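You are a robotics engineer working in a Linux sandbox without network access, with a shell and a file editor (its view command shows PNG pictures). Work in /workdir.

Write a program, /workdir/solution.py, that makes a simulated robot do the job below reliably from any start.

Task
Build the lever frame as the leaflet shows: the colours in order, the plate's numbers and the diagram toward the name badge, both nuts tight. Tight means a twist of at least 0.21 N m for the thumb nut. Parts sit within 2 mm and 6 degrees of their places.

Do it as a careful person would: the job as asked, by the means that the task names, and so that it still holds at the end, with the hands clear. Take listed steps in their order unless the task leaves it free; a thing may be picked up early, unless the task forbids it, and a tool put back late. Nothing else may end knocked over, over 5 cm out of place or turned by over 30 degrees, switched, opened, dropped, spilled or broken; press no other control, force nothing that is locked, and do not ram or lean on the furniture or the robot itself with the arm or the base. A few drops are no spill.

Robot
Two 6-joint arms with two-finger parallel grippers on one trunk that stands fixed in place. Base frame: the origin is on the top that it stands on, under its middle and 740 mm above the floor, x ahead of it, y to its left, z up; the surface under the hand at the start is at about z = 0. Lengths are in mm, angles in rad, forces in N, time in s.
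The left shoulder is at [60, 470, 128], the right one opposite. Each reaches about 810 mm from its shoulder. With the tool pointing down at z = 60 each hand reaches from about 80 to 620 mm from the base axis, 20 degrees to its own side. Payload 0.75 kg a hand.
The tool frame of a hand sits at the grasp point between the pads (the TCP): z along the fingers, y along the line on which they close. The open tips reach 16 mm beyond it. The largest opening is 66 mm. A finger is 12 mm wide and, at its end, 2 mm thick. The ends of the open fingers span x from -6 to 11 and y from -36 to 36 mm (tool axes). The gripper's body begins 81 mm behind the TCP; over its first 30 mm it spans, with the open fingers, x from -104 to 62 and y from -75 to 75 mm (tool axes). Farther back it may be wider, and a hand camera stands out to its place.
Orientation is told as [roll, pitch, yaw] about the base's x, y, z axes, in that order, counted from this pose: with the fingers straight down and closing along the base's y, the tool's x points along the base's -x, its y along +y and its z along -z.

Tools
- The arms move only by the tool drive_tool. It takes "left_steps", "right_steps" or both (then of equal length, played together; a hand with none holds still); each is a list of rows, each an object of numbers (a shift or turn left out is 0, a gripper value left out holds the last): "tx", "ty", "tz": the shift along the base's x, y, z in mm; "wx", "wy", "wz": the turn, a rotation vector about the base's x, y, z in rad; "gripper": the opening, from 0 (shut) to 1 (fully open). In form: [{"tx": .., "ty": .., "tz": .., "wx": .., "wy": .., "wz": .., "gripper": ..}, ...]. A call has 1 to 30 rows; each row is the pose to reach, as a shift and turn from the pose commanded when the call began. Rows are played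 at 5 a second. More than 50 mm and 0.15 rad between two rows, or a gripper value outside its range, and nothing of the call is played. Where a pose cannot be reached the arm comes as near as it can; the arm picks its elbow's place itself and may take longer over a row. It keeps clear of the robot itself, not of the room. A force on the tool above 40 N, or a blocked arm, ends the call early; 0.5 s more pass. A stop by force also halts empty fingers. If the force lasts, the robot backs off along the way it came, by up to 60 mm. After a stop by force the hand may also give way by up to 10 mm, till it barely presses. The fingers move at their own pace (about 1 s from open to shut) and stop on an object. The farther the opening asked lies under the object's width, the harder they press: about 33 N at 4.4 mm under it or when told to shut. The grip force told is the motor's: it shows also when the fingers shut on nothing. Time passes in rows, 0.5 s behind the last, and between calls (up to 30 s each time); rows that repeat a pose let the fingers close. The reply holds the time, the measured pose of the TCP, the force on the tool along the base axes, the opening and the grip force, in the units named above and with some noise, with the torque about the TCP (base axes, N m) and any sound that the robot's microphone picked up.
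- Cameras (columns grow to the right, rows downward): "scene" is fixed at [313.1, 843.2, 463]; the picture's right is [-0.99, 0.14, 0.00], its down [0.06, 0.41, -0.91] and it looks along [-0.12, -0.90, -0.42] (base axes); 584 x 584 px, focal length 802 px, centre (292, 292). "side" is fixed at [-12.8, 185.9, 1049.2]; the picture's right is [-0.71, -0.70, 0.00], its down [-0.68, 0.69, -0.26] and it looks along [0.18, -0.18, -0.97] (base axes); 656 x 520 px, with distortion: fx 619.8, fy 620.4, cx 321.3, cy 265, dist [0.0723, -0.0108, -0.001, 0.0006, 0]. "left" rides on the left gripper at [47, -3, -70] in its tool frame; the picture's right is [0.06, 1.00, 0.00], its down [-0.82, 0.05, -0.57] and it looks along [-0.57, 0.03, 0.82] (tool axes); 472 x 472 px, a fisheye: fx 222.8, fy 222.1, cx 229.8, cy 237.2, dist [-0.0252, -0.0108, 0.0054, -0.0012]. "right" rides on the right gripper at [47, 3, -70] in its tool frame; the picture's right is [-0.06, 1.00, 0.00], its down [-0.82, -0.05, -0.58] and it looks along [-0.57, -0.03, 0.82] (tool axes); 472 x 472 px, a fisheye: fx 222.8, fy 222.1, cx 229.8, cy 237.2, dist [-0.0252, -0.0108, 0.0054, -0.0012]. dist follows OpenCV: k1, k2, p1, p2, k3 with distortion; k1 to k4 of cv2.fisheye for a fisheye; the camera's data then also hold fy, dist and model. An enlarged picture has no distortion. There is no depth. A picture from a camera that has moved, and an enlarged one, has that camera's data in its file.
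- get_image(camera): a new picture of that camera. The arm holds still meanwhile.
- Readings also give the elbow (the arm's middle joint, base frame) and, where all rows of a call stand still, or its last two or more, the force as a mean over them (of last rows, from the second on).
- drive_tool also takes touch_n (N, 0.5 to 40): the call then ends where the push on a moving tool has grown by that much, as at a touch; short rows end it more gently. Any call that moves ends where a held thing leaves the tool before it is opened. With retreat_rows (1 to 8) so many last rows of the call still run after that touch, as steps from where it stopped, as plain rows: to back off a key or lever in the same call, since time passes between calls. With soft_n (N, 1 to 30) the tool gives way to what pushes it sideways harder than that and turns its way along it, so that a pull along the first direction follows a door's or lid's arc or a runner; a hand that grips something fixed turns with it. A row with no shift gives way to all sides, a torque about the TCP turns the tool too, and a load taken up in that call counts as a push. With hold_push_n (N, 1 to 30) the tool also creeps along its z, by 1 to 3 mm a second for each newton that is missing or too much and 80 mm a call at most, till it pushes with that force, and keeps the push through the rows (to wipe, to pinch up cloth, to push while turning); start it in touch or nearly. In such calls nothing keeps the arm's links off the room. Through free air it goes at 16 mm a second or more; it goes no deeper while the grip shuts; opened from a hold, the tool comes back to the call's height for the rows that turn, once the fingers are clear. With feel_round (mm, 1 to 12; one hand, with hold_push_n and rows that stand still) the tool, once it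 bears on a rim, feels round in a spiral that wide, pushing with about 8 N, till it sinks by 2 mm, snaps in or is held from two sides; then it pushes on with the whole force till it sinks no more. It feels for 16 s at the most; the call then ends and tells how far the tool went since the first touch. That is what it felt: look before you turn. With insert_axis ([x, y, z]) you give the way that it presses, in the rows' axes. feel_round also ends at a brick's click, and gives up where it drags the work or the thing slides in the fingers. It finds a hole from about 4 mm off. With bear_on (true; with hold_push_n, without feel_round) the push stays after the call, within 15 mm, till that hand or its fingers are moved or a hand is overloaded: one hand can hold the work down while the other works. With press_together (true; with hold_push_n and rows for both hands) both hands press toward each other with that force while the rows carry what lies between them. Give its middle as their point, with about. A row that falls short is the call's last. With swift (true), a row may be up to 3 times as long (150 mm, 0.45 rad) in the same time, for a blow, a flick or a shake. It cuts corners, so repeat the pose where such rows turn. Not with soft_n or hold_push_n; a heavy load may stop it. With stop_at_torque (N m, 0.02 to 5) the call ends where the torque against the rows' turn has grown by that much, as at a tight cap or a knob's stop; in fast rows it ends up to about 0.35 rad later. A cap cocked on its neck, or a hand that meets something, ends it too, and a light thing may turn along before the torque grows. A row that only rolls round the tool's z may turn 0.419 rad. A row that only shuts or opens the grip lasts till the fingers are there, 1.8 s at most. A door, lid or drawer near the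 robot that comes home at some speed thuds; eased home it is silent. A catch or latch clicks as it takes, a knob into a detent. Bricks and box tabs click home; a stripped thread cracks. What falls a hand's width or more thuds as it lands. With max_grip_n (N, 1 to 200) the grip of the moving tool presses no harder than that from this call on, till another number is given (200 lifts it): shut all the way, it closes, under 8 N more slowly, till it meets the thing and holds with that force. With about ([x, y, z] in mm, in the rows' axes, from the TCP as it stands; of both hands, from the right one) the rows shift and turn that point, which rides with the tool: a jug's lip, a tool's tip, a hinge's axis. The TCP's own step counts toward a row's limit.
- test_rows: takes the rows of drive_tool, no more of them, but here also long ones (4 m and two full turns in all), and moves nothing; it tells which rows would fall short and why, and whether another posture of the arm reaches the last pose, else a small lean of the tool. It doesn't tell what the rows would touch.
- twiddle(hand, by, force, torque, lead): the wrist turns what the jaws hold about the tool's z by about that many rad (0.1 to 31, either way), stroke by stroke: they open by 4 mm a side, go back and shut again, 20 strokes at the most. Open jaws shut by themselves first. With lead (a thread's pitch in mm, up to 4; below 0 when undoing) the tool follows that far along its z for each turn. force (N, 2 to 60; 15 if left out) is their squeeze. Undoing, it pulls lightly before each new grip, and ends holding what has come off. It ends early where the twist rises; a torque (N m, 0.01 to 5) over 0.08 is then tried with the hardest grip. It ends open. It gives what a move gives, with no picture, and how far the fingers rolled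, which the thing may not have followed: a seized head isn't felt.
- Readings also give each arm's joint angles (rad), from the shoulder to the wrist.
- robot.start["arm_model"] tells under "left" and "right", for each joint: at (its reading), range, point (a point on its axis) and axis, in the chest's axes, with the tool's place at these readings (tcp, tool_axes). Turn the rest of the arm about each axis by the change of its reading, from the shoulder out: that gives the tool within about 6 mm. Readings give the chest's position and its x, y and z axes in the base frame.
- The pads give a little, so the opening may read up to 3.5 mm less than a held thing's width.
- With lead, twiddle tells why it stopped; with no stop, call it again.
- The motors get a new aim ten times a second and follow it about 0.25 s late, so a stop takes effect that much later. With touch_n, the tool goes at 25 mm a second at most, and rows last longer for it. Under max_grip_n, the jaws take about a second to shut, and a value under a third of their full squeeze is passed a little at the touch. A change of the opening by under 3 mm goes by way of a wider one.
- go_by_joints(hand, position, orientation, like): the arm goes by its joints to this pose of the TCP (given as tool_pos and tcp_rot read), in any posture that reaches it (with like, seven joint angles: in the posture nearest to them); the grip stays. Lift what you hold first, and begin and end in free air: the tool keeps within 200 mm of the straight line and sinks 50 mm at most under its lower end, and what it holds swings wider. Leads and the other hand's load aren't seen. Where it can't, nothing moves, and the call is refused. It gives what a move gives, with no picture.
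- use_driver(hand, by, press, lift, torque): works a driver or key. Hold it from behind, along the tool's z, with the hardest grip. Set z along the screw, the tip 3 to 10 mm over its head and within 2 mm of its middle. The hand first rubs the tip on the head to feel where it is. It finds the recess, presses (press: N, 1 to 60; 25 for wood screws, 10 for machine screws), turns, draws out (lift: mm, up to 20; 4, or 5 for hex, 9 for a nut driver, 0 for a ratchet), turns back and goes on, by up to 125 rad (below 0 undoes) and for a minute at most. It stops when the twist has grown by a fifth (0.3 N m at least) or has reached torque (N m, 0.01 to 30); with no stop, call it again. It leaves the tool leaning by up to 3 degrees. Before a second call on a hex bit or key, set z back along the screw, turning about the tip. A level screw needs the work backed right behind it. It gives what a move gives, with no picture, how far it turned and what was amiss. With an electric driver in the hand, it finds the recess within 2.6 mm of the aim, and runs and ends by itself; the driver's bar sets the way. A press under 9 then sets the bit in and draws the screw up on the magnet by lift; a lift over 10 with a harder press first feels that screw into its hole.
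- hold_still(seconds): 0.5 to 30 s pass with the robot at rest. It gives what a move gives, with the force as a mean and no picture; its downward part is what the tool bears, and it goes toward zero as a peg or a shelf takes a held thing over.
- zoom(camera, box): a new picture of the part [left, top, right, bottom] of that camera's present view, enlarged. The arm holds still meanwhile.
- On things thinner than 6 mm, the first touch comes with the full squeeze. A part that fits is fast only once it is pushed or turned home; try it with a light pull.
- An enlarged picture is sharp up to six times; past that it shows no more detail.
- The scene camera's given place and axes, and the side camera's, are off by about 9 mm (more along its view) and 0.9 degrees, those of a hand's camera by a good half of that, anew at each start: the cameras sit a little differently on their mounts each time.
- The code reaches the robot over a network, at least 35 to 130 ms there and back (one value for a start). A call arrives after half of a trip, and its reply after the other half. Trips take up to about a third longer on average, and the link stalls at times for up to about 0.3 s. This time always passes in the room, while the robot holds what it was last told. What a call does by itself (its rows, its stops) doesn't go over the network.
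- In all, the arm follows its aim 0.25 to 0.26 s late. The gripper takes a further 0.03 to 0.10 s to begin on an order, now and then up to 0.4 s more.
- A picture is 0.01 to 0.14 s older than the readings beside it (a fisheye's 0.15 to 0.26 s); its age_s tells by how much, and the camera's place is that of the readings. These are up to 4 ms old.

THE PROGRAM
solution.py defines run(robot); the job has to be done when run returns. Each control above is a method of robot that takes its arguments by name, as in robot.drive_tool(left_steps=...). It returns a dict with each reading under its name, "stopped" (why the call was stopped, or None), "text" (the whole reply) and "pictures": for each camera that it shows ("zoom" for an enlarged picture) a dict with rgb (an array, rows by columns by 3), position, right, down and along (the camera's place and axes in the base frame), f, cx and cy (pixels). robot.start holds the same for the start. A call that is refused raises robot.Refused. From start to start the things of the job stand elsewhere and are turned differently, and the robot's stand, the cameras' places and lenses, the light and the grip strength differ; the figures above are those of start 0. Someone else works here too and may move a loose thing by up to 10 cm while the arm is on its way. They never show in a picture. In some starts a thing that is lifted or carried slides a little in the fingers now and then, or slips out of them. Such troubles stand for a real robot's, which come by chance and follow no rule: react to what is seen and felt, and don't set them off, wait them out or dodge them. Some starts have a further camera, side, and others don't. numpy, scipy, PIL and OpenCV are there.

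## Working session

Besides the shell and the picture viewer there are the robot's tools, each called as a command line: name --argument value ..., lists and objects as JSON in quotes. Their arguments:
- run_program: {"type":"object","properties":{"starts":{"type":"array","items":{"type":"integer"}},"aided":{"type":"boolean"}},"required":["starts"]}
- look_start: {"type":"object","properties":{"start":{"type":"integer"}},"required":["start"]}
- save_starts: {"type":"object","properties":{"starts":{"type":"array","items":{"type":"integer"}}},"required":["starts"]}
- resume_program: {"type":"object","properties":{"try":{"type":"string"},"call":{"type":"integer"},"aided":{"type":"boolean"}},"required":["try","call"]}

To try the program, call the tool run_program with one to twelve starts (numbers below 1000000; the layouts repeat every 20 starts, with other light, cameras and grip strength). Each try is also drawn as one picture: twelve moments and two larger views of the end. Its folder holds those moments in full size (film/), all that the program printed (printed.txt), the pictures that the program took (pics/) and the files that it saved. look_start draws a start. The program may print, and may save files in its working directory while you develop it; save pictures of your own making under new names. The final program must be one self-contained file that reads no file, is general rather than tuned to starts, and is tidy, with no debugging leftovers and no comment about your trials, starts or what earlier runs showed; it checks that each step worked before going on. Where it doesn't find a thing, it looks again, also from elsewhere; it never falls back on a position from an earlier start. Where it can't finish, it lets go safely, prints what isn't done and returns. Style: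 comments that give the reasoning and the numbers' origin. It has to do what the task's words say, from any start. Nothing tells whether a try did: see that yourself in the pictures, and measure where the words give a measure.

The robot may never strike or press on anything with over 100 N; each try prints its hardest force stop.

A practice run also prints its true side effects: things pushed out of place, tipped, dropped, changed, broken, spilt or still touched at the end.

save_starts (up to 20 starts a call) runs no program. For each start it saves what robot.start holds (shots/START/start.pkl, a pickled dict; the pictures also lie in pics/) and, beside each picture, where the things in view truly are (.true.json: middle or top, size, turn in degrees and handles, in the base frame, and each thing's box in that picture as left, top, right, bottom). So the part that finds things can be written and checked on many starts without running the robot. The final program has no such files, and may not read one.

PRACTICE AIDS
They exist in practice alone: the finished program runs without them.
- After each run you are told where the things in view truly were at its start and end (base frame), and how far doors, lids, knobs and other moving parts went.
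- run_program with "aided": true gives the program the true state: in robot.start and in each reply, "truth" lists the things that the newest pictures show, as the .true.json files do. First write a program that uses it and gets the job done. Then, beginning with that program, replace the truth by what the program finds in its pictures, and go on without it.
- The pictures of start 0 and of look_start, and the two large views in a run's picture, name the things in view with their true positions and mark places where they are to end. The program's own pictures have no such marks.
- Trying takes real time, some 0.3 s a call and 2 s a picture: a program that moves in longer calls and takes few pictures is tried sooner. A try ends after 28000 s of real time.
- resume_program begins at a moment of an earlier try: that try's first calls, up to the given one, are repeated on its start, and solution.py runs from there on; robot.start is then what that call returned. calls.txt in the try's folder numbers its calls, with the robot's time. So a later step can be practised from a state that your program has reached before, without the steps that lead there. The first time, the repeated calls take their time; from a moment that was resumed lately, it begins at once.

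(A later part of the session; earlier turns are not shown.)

```bash
cd /workdir && cat src/p3_arm.py src/p4_bench.py
```

```text
# ----------------------------------------------------------------------------------------------
# An arm: its readings are some degrees off and its joints stick, and this layer hides both
# ----------------------------------------------------------------------------------------------

JOINTS = [0, 1, 3, 4, 5, 6]     # the readings list seven joints, but the third never moves
WIDEST = 66.0                   # the gripper's largest opening
TIPS = 16.0                     # how far the fingertips reach beyond the TCP
WRIST = 171.0                   # how far the wrist lies behind the TCP
LONGEST_REACH = 596.0           # from shoulder to wrist; at 606 the elbow is straight
SHORT_REACH = 240.0             # folded up further, the hand may meet its own upper arm
POINTING_DOWN = np.diag([-1.0, 1.0, -1.0, 1.0])
# In tool axes: the description's figures, with the decimals that the cameras' data give.
CAMERA_PLACES = {"left": (47.25, -2.85, -70), "right": (47.25, 2.85, -70)}
# A joint stays this far (rad) behind its aim, whichever way it goes: measured by going to and fro.
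# The shoulder's lag, and its droop under the arm's weight, grow with the reach; these are for 400 mm.
FRICTION_LAG = np.array([2.5, 11.5, 5.5, 1.5, 2.0, 1.0]) / 1000
DROOP = np.array([0, -35, 0, 0, 0, 0]) / 1000
# Roughly the mm that the fingertips go for one rad of each joint.
LEVERAGE = np.array([500, 500, 350, 190, 190, 50])


class Trouble(Exception):
    """A step did not work; the message says what was seen or felt."""


class Lost(Trouble):
    """A thing was not found, though the hands looked all over the table."""


def hand_at(x, y, z, yaw=0.0):
    """Fingers down; at yaw 0 they close along y and the camera is on the robot's side."""
    return standing(x, y, z, yaw) @ POINTING_DOWN


def roll_of(tool):
    """How far the hand is turned about the vertical, whatever its lean."""
    m = tool @ POINTING_DOWN
    return np.arctan2(m[1, 0] - m[0, 1], m[0, 0] + m[1, 1])


def line(a, b, pace, turn=0.11):
    """Hand poses from a (left out) to b, pace mm and turn rad apart at the most.

    The wrist's roll has an end, so the hand never turns through the yaw of 180 degrees."""
    rolls = roll_of(a), roll_of(b)
    a, b = (moved(m, (0, 0, 0, 0, 0, -roll)) for m, roll in zip((a, b), rolls))
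    step, roll = difference(b, a), rolls[1] - rolls[0]
    angle = np.hypot(roll, np.linalg.norm(step[3:]))
    count = int(np.ceil(max(np.linalg.norm(step[:3]) / pace, angle / turn, 1)))
    return [moved(moved(a, step * t), (0, 0, 0, 0, 0, rolls[0] + roll * t))
            for t in np.arange(1, count + 1) / count]


def camera_of(picture):
    return from_axes(picture["right"], picture["down"], picture["along"], picture["position"])


class Arm:
    """All poses that go in and out are true ones, as far as offsets and mount are known."""

    def __init__(self, robot, side):
        self.robot, self.side = robot, side
        model, chest = robot.start["arm_model"][side], np.array(robot.start["chest position"])
        self.home = np.array(model["at"])[JOINTS]
        self.points = np.array(model["point"])[JOINTS] + chest
        self.axes = unit(np.array(model["axis"])[JOINTS])
        self.limits = np.array(model["range"])[JOINTS]
        self.home_tool = from_axes(*model["tool_axes"], model["tcp"] + chest)
        self.offsets = np.zeros(6)      # true joint angles less read ones
        self.joints = self.home         # as read
        self.bias = np.zeros(3)
        reply = robot.hold_still(seconds=0.5)
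        self.note(reply)
        self.lens = robot.get_image(camera=side)["pictures"][side]
        self.mount = self.told_mount = inverse(self.read) @ camera_of(self.lens)    # in tool axes
        # The hand's position is read with a steady error of a mm or so, but the camera's is not.
        self.bias = self.read[:3, :3] @ (CAMERA_PLACES[side] - self.told_mount[:3, 3])
        self.told_mount[:3, 3] = CAMERA_PLACES[side]
        self.note(reply)
        # The pose last commanded: the hand starts out told to point straight down, and sags from it.
        self.aim = hand_at(*self.read[:3, 3])
        if np.linalg.norm(difference(self.aim, self.read)) > 0.05:
            self.aim = self.read
        self.heading = np.zeros(6)      # the way each joint went last
        self.sag, self.drag = np.zeros(6), np.zeros(6)      # what is learned beyond droop and lag
        self.sag = self.solve(self.aim, self.joints) - self.joints - self.lead(self.joints)
        self.usual_sag = self.sag
        self.goal = self.joints         # where the last move was to end

    def forward(self, joints):
        """The tool's pose at these joint angles, and how it changes with each of them."""
        m, axes, points = np.eye(4), [], []
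        for axis, point, angle in zip(self.axes, self.points, joints - self.home):
            axes.append(m[:3, :3] @ axis)
            points.append(apply(m, point))
            m = m @ pose(point, axis * angle) @ pose(-point)
        m = m @ self.home_tool
        return m, np.vstack([np.cross(axes, m[:3, 3] - points).T, np.transpose(axes)])

    def solve(self, target, joints):
        for _ in range(40):
            m, rates = self.forward(joints)
            step = np.linalg.lstsq(rates, difference(target, m), rcond=None)[0]
            size = np.abs(step).max()
            joints = joints + step * min(1, 0.3 / max(size, 1e-9))
            if size < 1e-4:
                return joints
        raise Trouble(f"the {self.side} arm cannot reach {np.round(target[:3, 3])}")

    def reaches(self, target):
        """Whether the hand gets there from its usual posture with every joint short of its end."""
        joints = self.home
        try:
            for step in line(self.home_tool, target, 400, 0.8):
                joints = self.solve(step, joints)
        except Trouble:
            return False
        joints = joints - self.offsets
        inside = (joints > self.limits[:, 0] + 0.1) & (joints < self.limits[:, 1] - 0.1)
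        wrist = apply(target, (0, 0, -WRIST))
        reach = np.linalg.norm(wrist - self.points[1])
        if not inside.all() or reach > LONGEST_REACH:
            return False
        # Near a half turn, a small correction would send the hand round the other way; and in line
        # with the forearm, the wrist cannot turn it sideways.
        if abs(roll_of(target)) > 2.8 or joints[4] < 0.3:
            return False
        if reach > SHORT_REACH:
            return True
        aim = self.forward(joints + self.lead(joints))[0]
        rows = [self.row(raised(aim, z)) for z in (100, -10)]          # 10 mm lower, to be sure
        return "short" not in self.robot.test_rows(**{self.side + "_steps": rows})["text"]

    def row(self, aim):
        return dict(zip(("tx", "ty", "tz", "wx", "wy", "wz"), difference(aim, self.aim).tolist()))

    def note(self, reply):
        roll, pitch, yaw = reply[self.side + "_tcp_rot"]
        self.read = (standing(*(reply[self.side + "_tool_pos"] - self.bias), yaw)
                     @ pose(turn=(0, pitch, 0)) @ pose(turn=(roll, 0, 0)) @ POINTING_DOWN)
        # The pose is told more finely than the joint angles, which only pick the posture.
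        self.joints = self.solve(self.read, np.array(reply[self.side + "_joint angles"])[JOINTS])
        self.gap = reply[self.side + "_finger_gap"]
        self.torque = reply[self.side + "_ft_torque"][2]       # about the vertical

    @property
    def pose(self):
        return self.forward(self.joints + self.offsets)[0]

    def lead(self, joints):
        """How far each joint's aim must lie from these angles for it to come to rest on them."""
        reach = np.linalg.norm((apply(self.forward(joints)[0], (0, 0, -110)) - self.points[1])[:2]) / 400
        lag = FRICTION_LAG * [1, reach, 1, 1, 1, 1] + self.drag
        return self.sag + DROOP * reach + lag * self.heading

    def play(self, aims, grip=None, squeeze=200):
        """Sets the fingers' opening, then sends the aims; a step too long for one row takes several."""
        path = [self.aim]
        for aim in aims:
            path += line(path[-1], aim, 48, 0.14)
        path = path[grip is None:]              # a first row that stands still waits for the fingers
        while path:
            some, path, options = path[:30], path[30:], {}
            rows = [self.row(aim) for aim in some]
            if grip is not None:
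                rows[0]["gripper"], options["max_grip_n"] = min(grip / WIDEST, 1.0), squeeze
            reply = self.robot.drive_tool(**{self.side + "_steps": rows}, **options)
            gap = self.gap if grip is None else 0
            self.note(reply)
            self.aim, grip = some[-1], None
            behind = difference(self.aim, self.read)
            if reply["stopped"] or np.linalg.norm(behind[:3]) > 45 or np.linalg.norm(behind[3:]) > 0.25:
                self.lose_aim()
                raise Trouble(f"the {self.side} arm: {reply['stopped'] or 'it fell short'}")
            if self.gap < gap - 3:
                raise Trouble(f"the {self.side} hand's load has turned or slipped")

    def lose_aim(self):
        """After the robot has moved by itself its aim is not known; it lies near the reading."""
        self.aim, self.goal = self.read, self.joints
        self.heading = np.zeros(6)
        self.sag = self.usual_sag = self.sag - self.lead(self.joints)

    def move(self, *targets, pace=35, grip=None, touching=False, rest=1):
        """Straight lines through the targets, at pace mm a row.

        Each joint's aim leads by its friction lag. What lag is left at the end is learned, unless
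        the hand is touching something: then it is the push (about 1 N a mm)."""
        joints, aims = (self.goal if touching else self.joints), []
        here = self.forward(joints + self.offsets)[0]
        for target in targets:
            steps = line(here, target, pace)
            for step in steps:
                before = joints
                joints = self.solve(step, joints + self.offsets) - self.offsets
                going = np.abs(joints - before) * LEVERAGE * len(steps) > 0.25
                self.heading = np.where(going, np.sign(joints - before), self.heading)
                aims.append(self.forward(joints + self.lead(joints))[0])
            if pace > 15 and target is not targets[-1]:
                aims.append(aims[-1])           # at speed the arm would cut the corner
            here = target
        self.goal = joints
        self.play(aims + aims[-1:] * rest, grip)
        if touching:
            return
        missed = self.goal - self.joints        # part of it is chance, so only part is made up for
        if pace > 10:
            self.sag, self.drag = self.sag + 0.5 * missed, 0.5 * self.drag
        else:
            self.sag = self.sag + 0.4 * missed
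            self.drag = np.clip(self.drag + 0.4 * missed * self.heading, -FRICTION_LAG, FRICTION_LAG)
        # No joint sags by 1 degree more than usual: that much is an error in the aim as noted here.
        excess = self.sag - np.clip(self.sag, self.usual_sag - 0.017, self.usual_sag + 0.017)
        if excess.any():
            self.sag = self.sag - excess
            self.aim = self.forward(self.solve(self.aim, self.joints) - excess)[0]

    def settle(self, target, within=0.7, point=(0, 0, TIPS), height=1.5, turn=0.015, tries=8):
        """Corrects till this point of the tool is where target puts it: sideways, and in height."""
        for _ in range(tries):
            tool, rates = self.forward(self.joints + self.offsets)
            off = apply(target, point) - apply(tool, point)
            if np.abs(difference(target, tool)[3:]).max() > turn:
                self.move(target, pace=10)
            elif np.linalg.norm(off[:2]) > within or abs(off[2]) > height:
                # The wrist joints only move in jumps, so the big joints take up the rest; and the
                # shoulder, which jumps too, is left alone if the others keep the height well enough.
                rates = rates[:3, :3] + np.cross(rates[3:, :3].T, tool[:3, :3] @ point).T
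                change = np.zeros(6)
                change[[0, 2]] = np.linalg.lstsq(rates[:2, [0, 2]], off[:2], rcond=None)[0]
                if abs(off[2] - rates[2] @ change[:3]) > 0.8 * height:
                    change[:3] = np.linalg.solve(rates, off)
                self.move(self.forward(self.joints + self.offsets + change)[0], pace=10)
            else:
                return

    def twist(self, target, grip=None, squeeze=200):
        """Turns the hand on the spot, with no lead for friction: gripping again and again shakes
        the joints loose, and they would creep by all of the lead."""
        self.heading, aims = np.zeros(6), []
        for step in line(self.forward(self.goal + self.offsets)[0], target, 5, 0.135):
            self.goal = self.solve(step, self.goal + self.offsets) - self.offsets
            aims.append(self.forward(self.goal + self.lead(self.goal))[0])
        self.play(aims, grip, squeeze)

    def grip(self, opening):
        """Opens or shuts the fingers where they are."""
        self.play([self.aim], opening)

    def look(self, points=None):
        """A view from the hand's camera: the whole picture, or enlarged to hold these points."""
        if points is None:
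            picture = self.robot.get_image(camera=self.side)["pictures"][self.side]
        else:
            pixels = lens_pixels(self.lens, apply(inverse(self.pose @ self.mount), points))
            size = self.lens["rgb"].shape[0]
            low = np.clip(pixels.min(0) - 4, 0, size - 40)
            high = np.clip(pixels.max(0) + 4, low + 40, size)
            box = [int(edge) for edge in (*low, *high)]
            picture = self.robot.zoom(camera=self.side, box=box)["pictures"]["zoom"]
        # The arm may creep after a move; the camera's data say where it has got to.
        self.read = camera_of(picture) @ inverse(self.told_mount)
        self.joints = self.solve(self.read, self.joints)
        tool = self.pose
        return View(picture, tool @ self.mount, fingers_shape(self.gap).solids_at(tool))


def corners(place, x, y, z):
    return apply(place, [(a, b, c) for a in x for b in y for c in z])


def calibrate(arms, fingers, sightings):
    """Finds each arm's joint offsets and camera mount, and the base's pose, from what they saw.

    fingers: for each arm, its fingers' fit in camera axes. sightings: (arm, its joints, the base's
    fit in camera axes). Returns the base's pose and each sighting's misfit, in sigmas."""
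    # What to expect of the offsets (rad) and of the mount (mm, rad), from the robot's description.
    spread = np.tile([0.03, 0.01, 0.01, 0.05, 0.05, 0.05, 5, 5, 7, 0.007, 0.007, 0.007], len(arms))
    arm, joints, seen = sightings[0]
    first = arm.forward(joints + arm.offsets)[0] @ arm.mount @ seen.pose

    def take(x):
        for arm, own in zip(arms, (x[3:] * spread).reshape(-1, 12)):
            arm.offsets, arm.mount = own[:6], moved(arm.told_mount, own[6:])
        return standing(first[0, 3] + x[0], first[1, 3] + x[1], 0, yaw_of(first) + x[2] / 100)

    def misfit(seen, expected):
        # Beyond the picture's own error, the arm bends and the model errs by 0.3 mm and 0.1 degree.
        doubt = np.linalg.inv(seen.information + 1e-3 * np.eye(6)) + np.diag([0.3] * 3 + [0.0017] * 3) ** 2
        error = difference(inverse(seen.pose) @ expected, np.eye(4))
        return np.linalg.solve(np.linalg.cholesky(doubt), error)

    def misfits(x):
        base = take(x)
        of_base = [misfit(seen, inverse(arm.forward(joints + arm.offsets)[0] @ arm.mount) @ base)
                   for arm, joints, seen in sightings]
        of_fingers = [misfit(seen, inverse(arm.mount)) for arm, seen in zip(arms, fingers)]
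        return np.concatenate(of_base + of_fingers + [x[3:]])

    best = least_squares(misfits, np.zeros(3 + len(spread)), x_scale="jac", ftol=1e-4)
    return take(best.x), np.linalg.norm(best.fun[:6 * len(sightings)].reshape(-1, 6), axis=1)

# ----------------------------------------------------------------------------------------------
# The bench: where the things are, and the ways between them
# ----------------------------------------------------------------------------------------------

QUARTER = np.pi / 2


class Part:
    def __init__(self, name, shape, place):
        self.name, self.shape = name, shape
        self.carrier, self.local = None, place  # the hand or base it goes with, and its pose there
        self.fell = False                       # if so, it may lie any way round
        self.width = 0.0                        # the fingers' gap when they took it

    @property
    def pose(self):
        return self.carrier.pose @ self.local if self.carrier else self.local

    @pose.setter
    def pose(self, place):
        self.local = inverse(self.carrier.pose) @ place if self.carrier else place

    def goes_with(self, carrier):
        place, self.carrier = self.pose, carrier
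        self.pose = place


def heights(shape, place):
    return apply(place, shape.hull)[:, 2]


def headroom(tool):
    """How far the hand's body is over the table. Beyond the bare strip in front of the robot, only
    the fingers may go down among the boards' pegs and rims, which are 14 mm high."""
    hull = hand_shape(WIDEST).hull
    body = apply(tool, hull[hull[:, 2] < -40])
    return (body[:, 2] - 14 * (body[:, 0] > 160)).min()


class Bench:
    def __init__(self, robot):
        self.robot = robot
        self.arms = self.left, self.right = Arm(robot, "left"), Arm(robot, "right")
        self.known = []                         # the parts that have been seen, and not missed since

    def other(self, arm):
        return self.right if arm is self.left else self.left

    def load(self, arm):
        return next((part for part in self.known if part.carrier is arm), None)

    def blockers(self, but=None):
        solids = [part.shape.solids_at(part.pose) for part in self.known if part is not but]
        return np.concatenate([NOTHING] + solids)

    def room(self, arm, tool, gap, but=()):
        """How far the hand at this pose, and what it holds, stay from everything but these things."""
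        shape, load = hand_shape(round(gap)), self.load(arm)
        bodies = [(shape, tool)] + ([(load.shape, tool @ load.local)] if load else [])
        others = [(part.shape, part.pose) for part in self.known if part not in (load, *but)]
        others += [(LEAFLET, np.eye(4)), (COLUMN, np.eye(4))]
        others += [(hand_shape(WIDEST), hand.read) for hand in self.arms if hand not in (arm, *but)]
        gaps = [clearance(*body, *other) for body in bodies for other in others]
        return min(gaps + [headroom(tool)] + [heights(*body).min() for body in bodies[1:]])

    def in_the_clear(self, arm, tool, gap):
        """This pose, raised if need be till the hand and its load are out from among the levers."""
        above = (raised(tool, height) for height in range(0, 150, 10))
        return next((place for place in above if self.room(arm, place, gap) > 7), tool)

    def travel(self, arm, target, grip=None):
        """Takes the hand there by the shortest way that keeps 15 mm off all things."""
        start, gap = arm.pose, max(arm.gap, grip or 0)
        ends = [(end[:3, 3], self.room(arm, end, gap)) for end in (start, target)]

        @functools.cache
        def passes(i, j):
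            poses, k = line(spots[i], spots[j], 5, 0.04), 0
            while k < len(poses):
                # Near its ends the way cannot be freer than they are.
                need = min(15, *(room - 3 + 0.1 * np.linalg.norm(poses[k][:3, 3] - end)
                                 for end, room in ends))
                spare = self.room(arm, poses[k], gap) - need
                if spare < 0:
                    return False
                k += 1 + int(spare / 10)
            return True

        # Ways lead over things, or along the free strip between the work and the robot.
        aside = 130 if arm is self.left else -130
        spots = [start, target]
        for end in (start, target):
            rises = [0] + [z - end[2, 3] for z in range(80, 290, 34) if z > end[2, 3] + 10]
            spots += [pose((x, y, z)) @ end for x, y in ((0, 0), (-80, 0), (-80, aside), (0, aside))
                      for z in rises if (x or y or z) and (not x or end[0, 3] + x > 140)]
        places = np.array([spot[:3, 3] for spot in spots])
        costs = np.linalg.norm(places[:, None] - places, axis=2) + 60      # corners take time too
        reaches = functools.cache(lambda i: i < 2 or arm.reaches(spots[i]))
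        while True:
            before = dijkstra(costs, indices=0, return_predecessors=True)[1]
            if before[1] < 0:
                raise Trouble(f"the {arm.side} hand finds no free way")
            way = [1]
            while way[0]:
                way.insert(0, before[way[0]])
            for i, j in zip(way, way[1:]):
                if not reaches(j):
                    costs[:, j] = np.inf
                    break
                if not passes(i, j):
                    costs[i, j] = np.inf
                    break
            else:
                return arm.move(*[spots[i] for i in way[1:]], grip=grip, rest=2)

    def park(self, arm):
        """High over the board on its own side, the hand is out of the other one's way."""
        place = hand_at(290, 310 if arm is self.left else -310, 225)
        if np.linalg.norm(difference(place, arm.pose)[:3]) > 40:
            self.travel(arm, place)

    def back_off(self, arm):
        """Straight up is the way out of every socket and stud, and over whatever has fallen."""
        here = arm.pose
        upright = hand_at(*here[:3, 3], np.clip(roll_of(here), -2, 2))
        for tool, rise in itertools.product((here, upright), np.arange(205 - here[2, 3], 10, -20)):
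            if arm.reaches(raised(tool, rise)):
                return arm.move(raised(tool, rise), pace=10)
```

```bash
cd /workdir && cat src/p5_watch.py
```

```text
# ----------------------------------------------------------------------------------------------
# Finding the parts, and keeping an eye on them
# ----------------------------------------------------------------------------------------------

PAD_X = 3.7                     # the middle of the fingertips, in tool axes
# The leaflet's levers 1 to 6, and their paint's red, green and blue as a share of the table's.
PAINTS = {"yellow": (0.98, 0.79, 0.20), "red": (0.80, 0.25, 0.22), "blue": (0.33, 0.42, 0.70),
          "black": (0.29, 0.29, 0.30), "brown": (0.52, 0.36, 0.25), "white": (1.00, 1.00, 1.00)}
# How a part that has toppled lies on the table.
TOPPLED = {LEVER: [pose((-17 * s, 0, 8.9), (0, s * QUARTER, 0)) for s in (1, -1)]
           + [pose((0, 17 * s, 21.8), (s * QUARTER, 0, 0)) for s in (1, -1)],
           PILLAR: [pose((-17, 0, 8.95), (0, QUARTER, 0))],
           NUT: [pose((-9, 0, 14.5), (0, QUARTER, 0)), pose((0, 0, NUT_TOP), (np.pi, 0, 0))]}
# A lever may also come to lean on a neighbour.
LEANING = {LEVER: [pose((-16 * s, 0, 14), (0, s * 1.15, 0)) for s in (1, -1)]}
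# What a part can fall on: the table or a board, and the base; the plate or the studs; the levers.
FLOORS = {LEVER: (3, 20), DIAGRAM: (3, 20), PILLAR: (3, 20), NUT: (3, 20, 60), PLATE: (3, 20, 55, 72, 139)}
# Where a hand looks from: mm from the middle of what it looks at, and its yaw. The fingers hide a
# third of the view, and another third each time.
LOOKOUTS = [(25, 0, 0), (-30, 0, 0), (0, 45, -1.1), (0, -45, 1.1), (75, 0, 0)]


def level(place, z):
    return standing(place[0, 3], place[1, 3], z, yaw_of(place))


def at_rest(view, shape, seen, z, within):
    """A pose as seen, less the picture's errors if that leaves it upright, or at height z as well.

    One picture tells the distance worst, so the shape gets to that height along the line of sight."""
    if tilt_of(seen) > min(0.07, 2 / np.abs(shape.hull[:, :2]).max()):
        return seen
    middle = apply(seen, shape.hull.mean(0))
    sight, rise = middle - view.camera[:3, 3], z - seen[2, 3]
    if abs(rise) < within:
        middle = middle + sight * rise / min(sight[2], -0.5 * np.linalg.norm(sight))
    return standing(*middle, yaw_of(seen)) @ pose(-shape.hull.mean(0))


def surroundings(points, place, margin=8):
    """A box round a part's points. Enlarged more than this, rounded edges are too broad to find."""
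    low, high = points.min(0), points.max(0)
    x, y = ((min(low[i], -16) - margin, max(high[i], 16) + margin) for i in (0, 1))
    return corners(place, x, y, (low[2], high[2]))


def size_of(shape):
    return np.ptp(shape.hull, axis=0).max() / 2


def doubt(shape, sideways, height, tilt):
    """The spread for a fit. Its ends being off tells a shape's yaw; a pillar shows no yaw at all."""
    yaw = {PILLAR: 0.001, NUT: 0.12}.get(shape, 0.4 * sideways / np.abs(shape.hull[:, :2]).max())
    return np.array([sideways, sideways, height, tilt, tilt, yaw])


def paint_of(view, place, blockers):
    """The name of a lever's colour, if its block and stem show one of the leaflet's."""
    spots = [(x, y, z) for x in (-5, 0, 5) for y in np.linspace(-17, 17, 6) for z in (17, 29)]
    spots = apply(place, spots + [(0, -2, z) for z in range(40, 86, 5)])
    # The spots lie inside the lever, so that they stay on it if its pose is a little off. Of its
    # own solids only the handle, which is of bare steel, counts as being in the way.
    solids = np.concatenate([LEVER.solids_at(place)[2:], blockers, view.blockers])
    pixels = view.pixels(spots)
    pixels = pixels[view.shows(spots, pixels) & ~hidden(view.camera[:3, 3], spots, solids)]
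    if len(pixels) < 12:
        return None
    light = view.image.sum(2)
    low, high = np.percentile(light, (70, 92))          # the view's lighter part is mostly table
    white = np.median(view.image[(light > low) & (light < high)], 0)
    paint = np.median(view.colours(pixels), 0).clip(0) / white

    def distance(name):
        off = np.log((paint + 0.06) / np.add(PAINTS[name], 0.06))
        return np.linalg.norm(off - 0.7 * off.mean())   # shade changes brightness more than hue

    name = min(PAINTS, key=distance)
    return name if distance(name) < 0.23 else None      # the two nearest paints are 0.47 apart


class Watch(Bench):
    def __init__(self, robot):
        super().__init__(robot)
        # Till a part is seen, its pose only says where to begin looking: the base is in front of
        # the robot, the levers' board on the left and the fittings' board on the right.
        left, right = (standing(x, y, BOARD_TOP, -QUARTER) for x, y in ((265, 320), (225, -285)))
        self.base = Part("base", BASE, standing(280, 45, 0, -QUARTER))
        self.levers = [Part(f"{paint} lever", LEVER, left) for paint in PAINTS]
        self.pillars = [Part("pillar", PILLAR, right) for _ in range(2)]
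        self.nuts = [Part("nut", NUT, right) for _ in range(2)]
        self.plate, self.diagram = Part("plate", PLATE, right), Part("diagram", DIAGRAM, right)
        self.parts = self.levers + self.pillars + self.nuts + [self.plate, self.diagram]

    def look(self, arm, points=None):
        view, other = arm.look(points), self.other(arm)
        hand = hand_shape(round(other.gap)).solids_at(other.pose)
        view.blockers = np.concatenate([view.blockers, hand])
        return view

    def base_in(self, view):
        """The base's best fit in a view from above, wherever it stands within 110 mm."""
        yaws = yaw_of(self.base.pose) + np.radians(np.arange(-30, 31, 5))
        rests = [standing(0, 0, z) for z in (-12, 12)]      # an arm not yet calibrated errs as much
        guesses = search(view, BASE, rests, self.base.pose[:2, 3], 110, yaws, most=4)
        fits = [fit([view], BASE, guess, [6, 6, 12, 0.06, 0.06, 0.03], starts=2) for guess in guesses]
        return max(fits, key=lambda seen: seen.count, default=Fit(self.base.pose))

    def survey(self):
        """Calibrates both arms on the base, which each of them looks at from four sides or more."""
        fingers, sightings = [], []
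        for arm in self.arms:
            self.park(arm)
            shape = fingers_shape(arm.gap)
            shape.solids = NOTHING
            view = View(arm.look().lens, arm.told_mount)
            seen = fit([view], shape, np.eye(4), [5, 4, 7, 0.008, 0.008, 0.008])
            seen.pose = inverse(arm.told_mount) @ seen.pose
            arm.mount = inverse(seen.pose)
            fingers.append(seen)
        for arm, side in zip(self.arms, (1, -1)):
            own = []
            for x, y, z, yaw in ((300, 130, 210, 0), (270, 70, 150, -1.57), (290, 0, 150, 0),
                                 (220, 40, 180, 0.79), (240, 90, 200, -0.6), (310, 30, 200, 0.4)):
                if len(own) < 4:
                    arm.move(hand_at(x, 20 + side * y, z, side * yaw), rest=2)
                    view = arm.look()
                    seen = self.base_in(view)
                    seen.pose = inverse(view.camera) @ seen.pose
                    if seen.support > 0.7:
                        own.append((arm, arm.joints, seen))
            self.park(arm)
            if len(own) < 3:
                raise Trouble(f"the {arm.side} hand does not see the base")
            sightings += own
        self.base.pose, misfits = calibrate(self.arms, fingers, sightings)
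        say('survey', np.round(misfits.max(), 1), [round(float(f.support), 2) for f in fingers + [s[2] for s in sightings]], np.round(xyzw(self.base.pose), 1))
        if misfits.max() > 6:                   # a false sighting; true ones stay within 3 sigmas
            del sightings[misfits.argmax()]
            self.base.pose, misfits = calibrate(self.arms, fingers, sightings)
        if misfits.max() > 6:
            raise Trouble("the views of the base disagree")
        self.known.append(self.base)

    def lookouts(self, middle):
        """Takes an empty hand to one place after another over this spot, and then all over the
        table, and yields it and the middle of what it sees. At 205 mm it passes over everything."""
        elsewhere = [np.array([x, y]) for x in (170, 350) for y in range(-400, 401, 160)]
        elsewhere.sort(key=lambda spot: np.linalg.norm(spot - middle))
        tours = [(middle, lookout) for lookout in LOOKOUTS] + [(spot, LOOKOUTS[0]) for spot in elsewhere]
        for spot, (x, y, yaw) in tours:
            tool = hand_at(max(spot[0] + x, 190), spot[1] + y, 205, yaw)
            for arm in self.arms[::1 if spot[1] > 0 else -1]:
                if not self.load(arm) and arm.reaches(tool):
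                    self.park(self.other(arm))
                    if self.room(arm, tool, WIDEST) > 10:
                        self.travel(arm, tool, WIDEST)
                        yield arm, spot
                        break

    def vacant(self, shape, place):
        """Whether a shape could be there, or would take up the room of a known thing."""
        core = apply(place, 0.8 * shape.hull + 0.2 * shape.hull.mean(0))
        solids = np.concatenate([self.blockers(), LEAFLET.solids, COLUMN.solids])
        return (solids[..., :3] @ core.T + solids[..., 3:] < 0).all(1).any(0).mean() < 0.1

    def which(self, view, parts, place):
        """The one of these parts, all of one shape, that this pose in the view can be."""
        parts = [part for part in parts if part not in self.known]
        if parts and parts[0].shape is LEVER:
            paint = paint_of(view, place, self.blockers())
            parts = [part for part in parts if part.name == f"{paint} lever"]
        return parts[0] if parts and self.vacant(parts[0].shape, place) else None

    def spot(self, arm, view, middle, parts, fallen):
        """Poses of these parts, all of one shape, that are guessed in the whole view and borne out
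        by an enlarged one; the best come first."""
        shape, blockers = parts[0].shape, self.blockers()
        if fallen:
            rests = [raised(rest, z) for rest in [np.eye(4)] + TOPPLED.get(shape, []) for z in FLOORS[shape]]
            rests += LEANING.get(shape, [])
            yaws, spread = np.arange(0, 360, 10), doubt(shape, 3.5, 3.5, min(0.1, 6 / size_of(shape)))
            guesses = [parts[0].pose] + [level(parts[0].pose, z) for z in FLOORS[shape]]
        else:
            rests = [standing(0, 0, PLATE_REST if shape is PLATE else BOARD_TOP)]
            yaws = np.arange(-130, -49, 5 if shape in (PLATE, DIAGRAM) else 10)
            spread, guesses = doubt(shape, 3, 3, 0.005), []
        guesses += search(view, shape, rests, middle, 175, np.radians(yaws), blockers,
                          10 + 2 * len(parts), lambda place: self.vacant(shape, place))
        pivot = shape.hull.mean(0)
        fits = [fit([view], shape, guess, spread, blockers, pivot, starts=2) for guess in guesses]
        tried, proved = [], []
        for guess in sorted(fits, key=lambda guess: -guess.score):
            if (guess.support > 0.45 and len(tried) < len(parts) + (4 if fallen else 2)
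                    and all(apart(guess.pose, other, shape) for other in tried)
                    and self.which(view, parts, guess.pose)):
                tried.append(guess.pose)
                close = self.look(arm, surroundings(shape.hull, guess.pose))
                seen = fit([close], shape, guess.pose, spread * [0.6, 0.6, 1, 1, 1, 1], blockers, pivot)
                say('   spot', parts[0].name.split()[-1], int(fallen), round(guess.support, 2), round(guess.count), '->', round(seen.support, 2), round(seen.weakest, 2), round(seen.count), np.round(xyzw(seen.pose)))
                # Along the rim of a board or of a sheet, a shape's edges fit one way only.
                if seen.weakest > 0.42 and seen.count > 30:
                    proved.append(seen)
        return [seen.pose for seen in sorted(proved, key=lambda seen: -seen.support)]

    def examine(self, shape, place):
        """One picture tells badly how high a fallen part lies, how it leans and which way round it
        is; four from different sides tell it well. Returns its pose, or None if they don't show it."""
        pivot, blockers = shape.hull.mean(0), self.blockers()
        views = [self.look(arm, surroundings(shape.hull, place, 14))
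                 for arm, _ in itertools.islice(self.lookouts(apply(place, pivot)[:2]), 4)]
        spread, best = doubt(shape, 5, 5, min(0.13, 8 / size_of(shape))), Fit(place)
        turned = pose((0, 0, 2 * pivot[2]), (np.pi, 0, 0)) if shape is NUT else standing(0, 0, 0, np.pi)
        for turn, share in ((np.eye(4), 1), (turned, 1), (np.eye(4), 0.5), (turned, 0.5)):
            seen = fit(views, shape, best.pose @ turn, share * spread, blockers, pivot)
            say('     examine', round(seen.support, 2), round(seen.weakest, 2), round(seen.score), np.round(xyzw(seen.pose)), round(np.degrees(tilt_of(seen.pose))))
            if seen.score > best.score and heights(shape, seen.pose).min() > -3.5:
                best = seen
        return at_rest(views[0], shape, best.pose, 0, 0) if best.support > 0.55 else None

    def note(self, view, parts, place):
        part = self.which(view, parts, place)
        if part:
            say('FOUND', part.name, np.round(xyzw(place), 1))
            part.carrier, part.pose, part.fell = None, place, False
            self.known.append(part)

    def find(self, parts):
        """Looks for parts that lie near each other, till all are found."""
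        missing = [part for part in parts if part not in self.known]
        if not missing:
            return
        for k, (arm, middle) in enumerate(self.lookouts(missing[0].pose[:2, 3])):
            view, doubtful = self.look(arm), []
            # The big shapes go first, since they hide others. A part that is not known to have
            # fallen gets two looks as an upright one, before any way of lying counts.
            for fallen, shape in itertools.product((False, True), (DIAGRAM, PLATE, LEVER, PILLAR, NUT)):
                alike = [part for part in missing if part.shape is shape and part not in self.known
                         and (part.fell == fallen or fallen and k >= 2)]
                for place in self.spot(arm, view, middle, alike, fallen) if alike else []:
                    if fallen:
                        doubtful.append((alike, place))
                    else:
                        z = PLATE_REST if shape is PLATE else BOARD_TOP
                        self.note(view, alike, at_rest(view, shape, place, z, 12))
            for alike, place in doubtful[:4]:
                place = self.examine(alike[0].shape, place) if self.which(view, alike, place) else None
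                if place is not None:
                    self.note(view, alike, place)
            missing = [part for part in missing if part not in self.known]
            if not missing:
                return
        raise Lost("not found: " + ", ".join(part.name for part in missing))

    def find_base(self):
        for arm, _ in self.lookouts(self.base.pose[:2, 3]):
            seen = self.base_in(self.look(arm))
            say('BASE', round(seen.support, 2), np.round(xyzw(seen.pose), 1))
            if seen.support > 0.6:
                self.base.pose = level(seen.pose, 0)
                return self.known.append(self.base)
        raise Lost("not found: base")

    def forget(self, part, fell=False):
        part.goes_with(None)
        part.fell = fell or tilt_of(part.pose) > 0.1
        self.known.remove(part)

    def miss(self, part, why):
        self.forget(part)
        raise Trouble(f"the {part.name} {why}")

    def refit(self, views, part, guess, spread, pivot=(0, 0, 0), floor=0):
        """A part's fit near guess, or five times as far off if it fits clearly better there.

        The rounded edges' highlights look like the part farther away, so it must stay over floor."""
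        blockers = self.blockers(part)
        seen = fit(views, part.shape, guess, spread, blockers, pivot)
        if seen.support < 0.85:
            farther = fit(views, part.shape, guess, 5 * np.array(spread), blockers, pivot)
            lowest = heights(part.shape, farther.pose).min()
            if farther.support > seen.support + 0.08 and lowest > floor - 4:
                say('   wide', round(seen.support, 2), round(farther.support, 2))
                return farther
        return seen

    def glance(self, arm, part):
        """A close look at a part that nothing holds. Notes where it is, and returns the fit."""
        close = self.look(arm, surroundings(part.shape.hull, part.pose))
        spread = doubt(part.shape, 2, 1.5, 0.003 if tilt_of(part.pose) < 0.01 else 0.015)
        seen = self.refit([close], part, part.pose, spread)
        say('check', part.name, round(seen.support, 2), np.round(xyzw(inverse(part.pose) @ seen.pose), 1))
        if seen.support > 0.55:
            # From above, the height of a tall thing is seen badly, and hardly matters.
            within = {LEVER: 4.5, DIAGRAM: 9}.get(part.shape, 2.5)
            part.pose = at_rest(close, part.shape, seen.pose, part.pose[2, 3], within)
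        return seen

    def locate_base(self, views, near):
        """Notes where the base is; the fit is to be best near this point."""
        pivot = apply(inverse(self.base.pose), near) * [1, 1, 0]
        seen = self.refit(views, self.base, level(self.base.pose, 0),
                          [1.5, 1.5, 1, 0.003, 0.003, 0.006], pivot)
        say('   base', round(seen.support, 2), round(seen.shown), np.round(xyzw(inverse(self.base.pose) @ seen.pose), 1))
        if seen.shown < 40:                     # the plate can hide nearly all of it
            return
        if seen.support < 0.45:
            self.miss(self.base, "is not where it was")
        self.base.pose = seen.pose

    def sight(self, arm, mark=None, eye=None):
        """Notes how the held part sits in the fingers, and where the base is if mark is a point of it.

        eye: the hand that looks, if it is the other one."""
        part, eye = self.load(arm), eye or arm
        # The part can slide on the pads and swing about the line between them, but hardly otherwise.
        across = np.abs(part.local[1, :3]) > 0.7
        spread = np.r_[np.where(across, 0.4, 1.0), np.where(across, 0.03, 0.007)]
        if part.shape in ROUND_SHAPES:
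            spread[5] = doubt(part.shape, 1, 1, 1)[5]
        pads = apply(inverse(part.local), (PAD_X, 0, TIPS - 3))
        hull = part.shape.hull
        for margin in (8, 35):
            points = surroundings(hull[hull[:, 2] < 40] if eye is arm else hull, part.pose, margin)
            if mark is not None:
                points = np.vstack([points, corners(self.base.pose @ pose(mark), *[span(8)] * 3)])
            close = self.look(eye, points)
            seen = self.refit([close], part, part.pose, spread * (1 + (eye is not arm)), pads)
            say('sight', part.name, round(seen.support, 2), np.round(xyzw(inverse(part.pose) @ seen.pose), 1), arm.gap)
            if seen.support > 0.5:
                part.pose = seen.pose
                if mark is not None:
                    self.locate_base([close, self.look(eye)], part.pose[:3, 3])
                return
        part.fell = True
        raise Trouble(f"the {part.name} is not seen in the fingers")

    def height(self, part, place=None):
        """How high the highest point of a part's foot is on the base."""
        foot = part.shape.hull * [1, 1, 0]
        return apply(inverse(self.base.pose) @ (part.pose if place is None else place), foot)[:, 2].max()

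    def confirm(self, eye, part, seat, within):
        """Looks whether a part that was let go sits at seat on the base. Returns how much higher it is."""
        close = self.look(eye, surroundings(part.shape.hull, self.base.pose @ seat))
        self.locate_base([close, self.look(eye)], part.pose[:3, 3])
        place, spread = self.base.pose @ seat, doubt(part.shape, 0.5, 2, 0)
        spread[3:5] = np.minimum(1 / np.abs(part.shape.hull[:, 1::-1]).max(0), 0.02)
        seen = self.refit([close], part, place, spread, floor=place[2, 3])
        off = apply(inverse(place), seen.pose[:3, 3])
        say('CONFIRM', part.name, round(seen.support, 2), np.round(xyzw(inverse(place) @ seen.pose), 1), round(self.height(part, seen.pose) - seat[2, 3], 1))
        if seen.support < 0.5:
            self.miss(part, "is not seen in its place")
        if self.height(part, seen.pose) > seat[2, 3] + within or np.linalg.norm(off[:2]) > 3:
            part.pose = seen.pose
            raise Trouble(f"the {part.name} does not sit in its place")
        part.carrier, part.local = self.base, seat
        return off[2]
```

```bash
cd /workdir && cat src/p6_handle.py
```

```text
# ----------------------------------------------------------------------------------------------
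# Taking a part, however it has come to lie, and getting over mishaps
# ----------------------------------------------------------------------------------------------

TWELVE = np.arange(12) * np.pi / 6
# The hold for fitting a shape: the tool's pose in its axes, and its width between the fingers.
HOLDS = {
    LEVER: (hand_at(0, PAD_X - 2, 97, QUARTER), 6),
    PILLAR: (hand_at(PAD_X, 0, PILLAR_TOP + 3), 18),
    # Off its middle, so that the camera comes down beyond the last lever.
    PLATE: (hand_at(55, 0, TIPS - 2, np.pi), 50),
    NUT: (hand_at(PAD_X, 0, TIPS + 2.5), 29),
    # It hangs from its middle; the hand leans, or the wrist would not reach as far as the groove.
    DIAGRAM: (pose((15, 0, DIAGRAM_TOP - 4), (0, 0.5, 0)) @ hand_at(0, 0, 0, np.pi), 5)}
# Where else the fingertips can take a shape: a point of it, and each yaw with the width there.
PINCHES = {
    LEVER: ((0, -2, 55), [(0, 11), (QUARTER, 6), (np.pi, 11), (-QUARTER, 6)]),
    PILLAR: ((0, 0, 22), [(yaw, 18) for yaw in TWELVE]),
    PLATE: ((0, 0, 3), [(0, 50), (np.pi, 50)]),
    NUT: ((0, 0, 9), [(yaw, 29) for yaw in TWELVE]),
    DIAGRAM: ((0, 0, DIAGRAM_TOP - 15), [(0, 5), (np.pi, 5)])}
# Spots on the bare strip of table between the robot and the work; both hands reach the first ones.
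SPARE_SPOTS = [(165, 15), (150, -50), (150, 80), (135, 150), (135, -100), (110, 210), (110, -170),
               (110, 280), (110, -250), (95, 100), (95, -70)]


def holds(shape):
    tool, width = HOLDS[shape]
    return [(standing(0, 0, 0, yaw) @ tool, width) for yaw in (TWELVE if shape in ROUND_SHAPES else [0])]


def pinches(shape, leans):
    """Makeshift holds, with the hand leaning either way and the tips 5 mm beyond the point."""
    point, sides = PINCHES[shape]
    return [(standing(*point, yaw) @ pose(turn=(0, way * lean, 0)) @ hand_at(PAD_X, 0, TIPS - 5), width)
            for yaw, width in sides for lean in leans for way in (1, -1)]


@functools.cache
def grasps_by_rank(shape):
    """First the holds for fitting. Then those that can stand the part on the table: at 0.8 rad the
    hand leans as much on taking a lying part as on standing it up. Last, those that only move it,
    or lay a nut that is upside down on its side."""
    standing_up = [pinch for pinch in pinches(shape, (0.1, 0.35, 0.8, 0.92))
                   if headroom(pose((-200, 0, 0)) @ pinch[0]) > 2]
    return holds(shape), standing_up, pinches(shape, (1.25, QUARTER, 2.22, 2.35, 2.48))


class Handling(Watch):
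    def worth(self, arm, tool, gap, part, least):
        """How handy this pose of the hand is; -inf if it leans too far or has less room than least."""
        if tool[2, 2] > -0.55 or abs(tool[2, 1]) > 0.4:
            return -np.inf
        room = self.room(arm, tool, gap, (part, self.other(arm)))       # that one will step aside
        if room <= least:
            return -np.inf
        return min(room, 12) - 3 * abs(roll_of(tool)) - 8 * tool[2, 2] - 30 * abs(tool[2, 1])

    def choose(self, arm, part, place, grasps, least=-3):
        """The handiest of these grasps of a part at place, with its width and the fingers' opening."""
        floor = heights(part.shape, place).min()
        for spare in (22, 10):                  # between two levers there is room for 10 mm only
            options = []
            for grasp, width in grasps:
                tool, opening = place @ grasp, min(width + spare, WIDEST)
                if floor < PLATE_REST - 6:      # on a flat surface, the tips stay just above it
                    tips = corners(tool, span(5, PAD_X), [0], [TIPS])
                    tool = raised(tool, max(0, floor + 1 - tips[:, 2].min()))
                options.append((self.worth(arm, tool, opening, part, least), tool, width, opening))
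            for worth, tool, width, opening in sorted(options, key=lambda option: -option[0]):
                if worth > -np.inf and arm.reaches(tool) and arm.reaches(raised(tool, 50)):
                    return inverse(place) @ tool, width, opening
        return None

    def take(self, arm, part, ranks=3):
        """Picks a part up with the best grasp there is, with this hand if it can, and returns which."""
        places = [part.pose]
        if part.shape is PILLAR and tilt_of(part.pose) > 1:             # its two ends are alike
            places.append(part.pose @ pose((0, 0, PILLAR_TOP), (np.pi, 0, 0)))
        for grasps in grasps_by_rank(part.shape)[:ranks]:
            for hand, place in itertools.product((arm, self.other(arm)), places):
                choice = self.choose(hand, part, place, grasps)
                if choice:
                    part.pose = place
                    self.grasp(hand, part, *choice)
                    here = hand.pose
                    hand.move(raised(here, 16), pace=6, rest=0)     # gently off its peg or rim
                    hand.move(self.in_the_clear(hand, raised(here, 32), hand.gap), pace=20)
                    return hand
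        return None

    def grasp(self, arm, part, grasp, width, opening):
        self.park(self.other(arm))
        over = heights(part.shape, part.pose).max() - apply(part.pose @ grasp, (0, 0, TIPS))[2]
        self.travel(arm, self.in_the_clear(arm, raised(part.pose @ grasp, over + 18), opening), opening)
        if self.glance(arm, part).support <= 0.55:
            self.miss(part, "is not where it was")
        tool = part.pose @ grasp
        arm.move(pose((0, 0, arm.pose[2, 3] - tool[2, 3])) @ tool, raised(tool, over), tool, pace=12)
        arm.settle(tool, 0.9)
        arm.grip(0)
        say('gap', arm.gap, np.round(xyzw(inverse(tool) @ arm.pose), 1))
        if not width - 3.5 < arm.gap < width + 2:           # the pads give by up to 3.5 mm
            self.miss(part, f"is {width} mm wide, but the fingers closed to {arm.gap:.0f} mm")
        part.goes_with(arm)
        part.width = arm.gap
        # The fingers draw the part into their middle.
        part.local[1, 3] -= apply(part.local, apply(grasp, (0, 0, TIPS)))[1]

    def hold(self, arm):
        """The tool's pose in the axes of the part that it holds."""
        part = self.load(arm)
        grasp = inverse(part.local)
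        if part.shape in ROUND_SHAPES:          # however a round part is turned, the hand is not
            grasp = standing(0, 0, 0, -roll_of(grasp)) @ grasp
        return grasp

    def let_go(self, arm, wider, rise):
        self.load(arm).goes_with(None)
        arm.grip(min(arm.gap + wider, WIDEST))
        if rise:
            arm.move(raised(arm.pose, rise), pace=12)

    def spare_place(self, arm, taker, spots):
        """Where to put the held part, upright if it can be, so that taker gets a better hold of it."""
        part = self.load(arm)
        fitting, standing_up, _ = grasps_by_rank(part.shape)
        rests = [(np.eye(4), fitting)] + [(rest, standing_up) for rest in TOPPLED.get(part.shape, [])]
        grasp = self.hold(arm)
        for rest, wanted in rests:
            if part.shape in ROUND_SHAPES and abs(rest[2, 2]) < 0.5:    # it lies on any of its sides
                rest = min((rest @ standing(0, 0, 0, yaw) for yaw in TWELVE), key=lambda m: (m @ grasp)[2, 2])
            for spot in spots:
                places = [standing(*spot, 0, yaw) @ rest for yaw in TWELVE]
                options = [(self.worth(arm, raised(place @ grasp, 8), arm.gap + 16, None, 7), place)
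                           for place in places]
                for worth, place in sorted(options, key=lambda option: -option[0]):
                    if worth > -np.inf and arm.reaches(place @ grasp):
                        part.carrier, local = None, part.local
                        fits = not taker or self.choose(taker, part, place, wanted, 4)
                        part.carrier, part.local = arm, local
                        if fits:
                            return place
        raise Trouble(f"there is no room to put the {part.name} down")

    def set_down(self, arm, taker, spots=SPARE_SPOTS):
        """With no taker the part is only to be got rid of, and goes down by touch instead of by sight."""
        part = self.load(arm)
        self.park(self.other(arm))
        place = self.spare_place(arm, taker, spots)

        def at(z):
            return raised(place, z) @ self.hold(arm)

        self.travel(arm, at(35))
        if taker:
            self.sight(arm)
            arm.move(at(5), pace=12)
            arm.settle(at(5), 2, tries=2)
        for z in [-1.5] if taker else range(27, -2, -4):
            arm.move(at(z), touching=True, pace=2)
            if arm.pose[2, 3] > at(z)[2, 3] + 4:
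                break
        top = heights(part.shape, place).max() - apply(arm.pose, (0, 0, TIPS))[2]
        self.let_go(arm, 16, max(top, 0) + 25)
        part.pose = pose((*(part.pose - place)[:2, 3], 0)) @ place
        if part.fell or tilt_of(place) > 0.1:   # it may have rolled or toppled
            self.forget(part, fell=True)

    def loose_neighbours(self, part, within):
        """The parts near this one that are neither held nor fitted, the nearest first."""
        def distance(other):
            return clearance(part.shape, part.pose, other.shape, other.pose)

        return sorted((other for other in self.known if other.carrier is None
                       and other not in (part, self.base) and distance(other) < within), key=distance)

    def make_way(self, arm, part):
        """The hand is 160 mm wide, so to get at a part among others it puts the nearest one aside."""
        spots = sorted(SPARE_SPOTS, key=lambda spot: -np.linalg.norm(spot - part.pose[:2, 3]))
        for other in self.loose_neighbours(part, 110):
            hand = other.shape is not PLATE and self.take(arm, other, ranks=1)
            if hand:
                self.set_down(hand, hand, spots)
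                if tilt_of(part.pose) > 0.1:    # it may have leaned on that one
                    self.forget(part)
                return
        self.miss(part, "lies where no hand can get at it")

    def fetch(self, arm, part):
        """Gets the part into this hand, in the hold for fitting it. If it lies out of the hand's
        reach, as the left stud's parts do, or has toppled, it goes by way of the table."""
        for _ in range(9):
            if part.carrier is arm:
                off = difference(self.hold(arm), HOLDS[part.shape][0])
                if np.linalg.norm(off[:3]) < 20 and np.linalg.norm(off[3:]) < 0.2:
                    return self.park(self.other(arm))
            for hand in self.arms:
                if self.load(hand):
                    self.set_down(hand, arm if part.carrier is hand else hand)
            self.find([part])
            if not self.take(arm, part):
                self.make_way(arm, part)
        raise Trouble(f"the {arm.side} hand gets no good hold of the {part.name}")

    def free_fingers(self, arm):
        """Notes what has become of the hand's load, and backs the hand off, open if it is empty."""
        arm.note(self.robot.hold_still(seconds=0.5))
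        load = self.load(arm)
        if load and arm.gap < 1.5:
            self.forget(load, fell=True)
        elif load and abs(arm.gap - load.width) > 3:
            load.fell = True
        if not self.load(arm) and arm.gap < WIDEST - 10:
            arm.grip(arm.gap + 10)
        self.back_off(arm)

    def recover(self, part):
        """After a mishap with this part: frees the hands, and looks at what may have moved."""
        for arm in self.arms:
            self.free_fingers(arm)
        if self.base not in self.known:
            self.find_base()
        for arm in self.arms:
            if self.load(arm) and self.load(arm).fell:
                self.set_down(arm, None)
        if part.carrier in self.arms:
            return
        # What fell may have knocked others over, and the stop for it comes some 130 mm late.
        near = self.loose_neighbours(part, 200 if part.fell else 80)
        for arm, _ in itertools.islice(self.lookouts(part.pose[:2, 3]), bool(near)):
            for other in near:
                if 0 < self.glance(arm, other).support <= 0.4:
                    self.forget(other, part.fell)
        self.find([part] + [other for other in self.parts if other is not part])
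```

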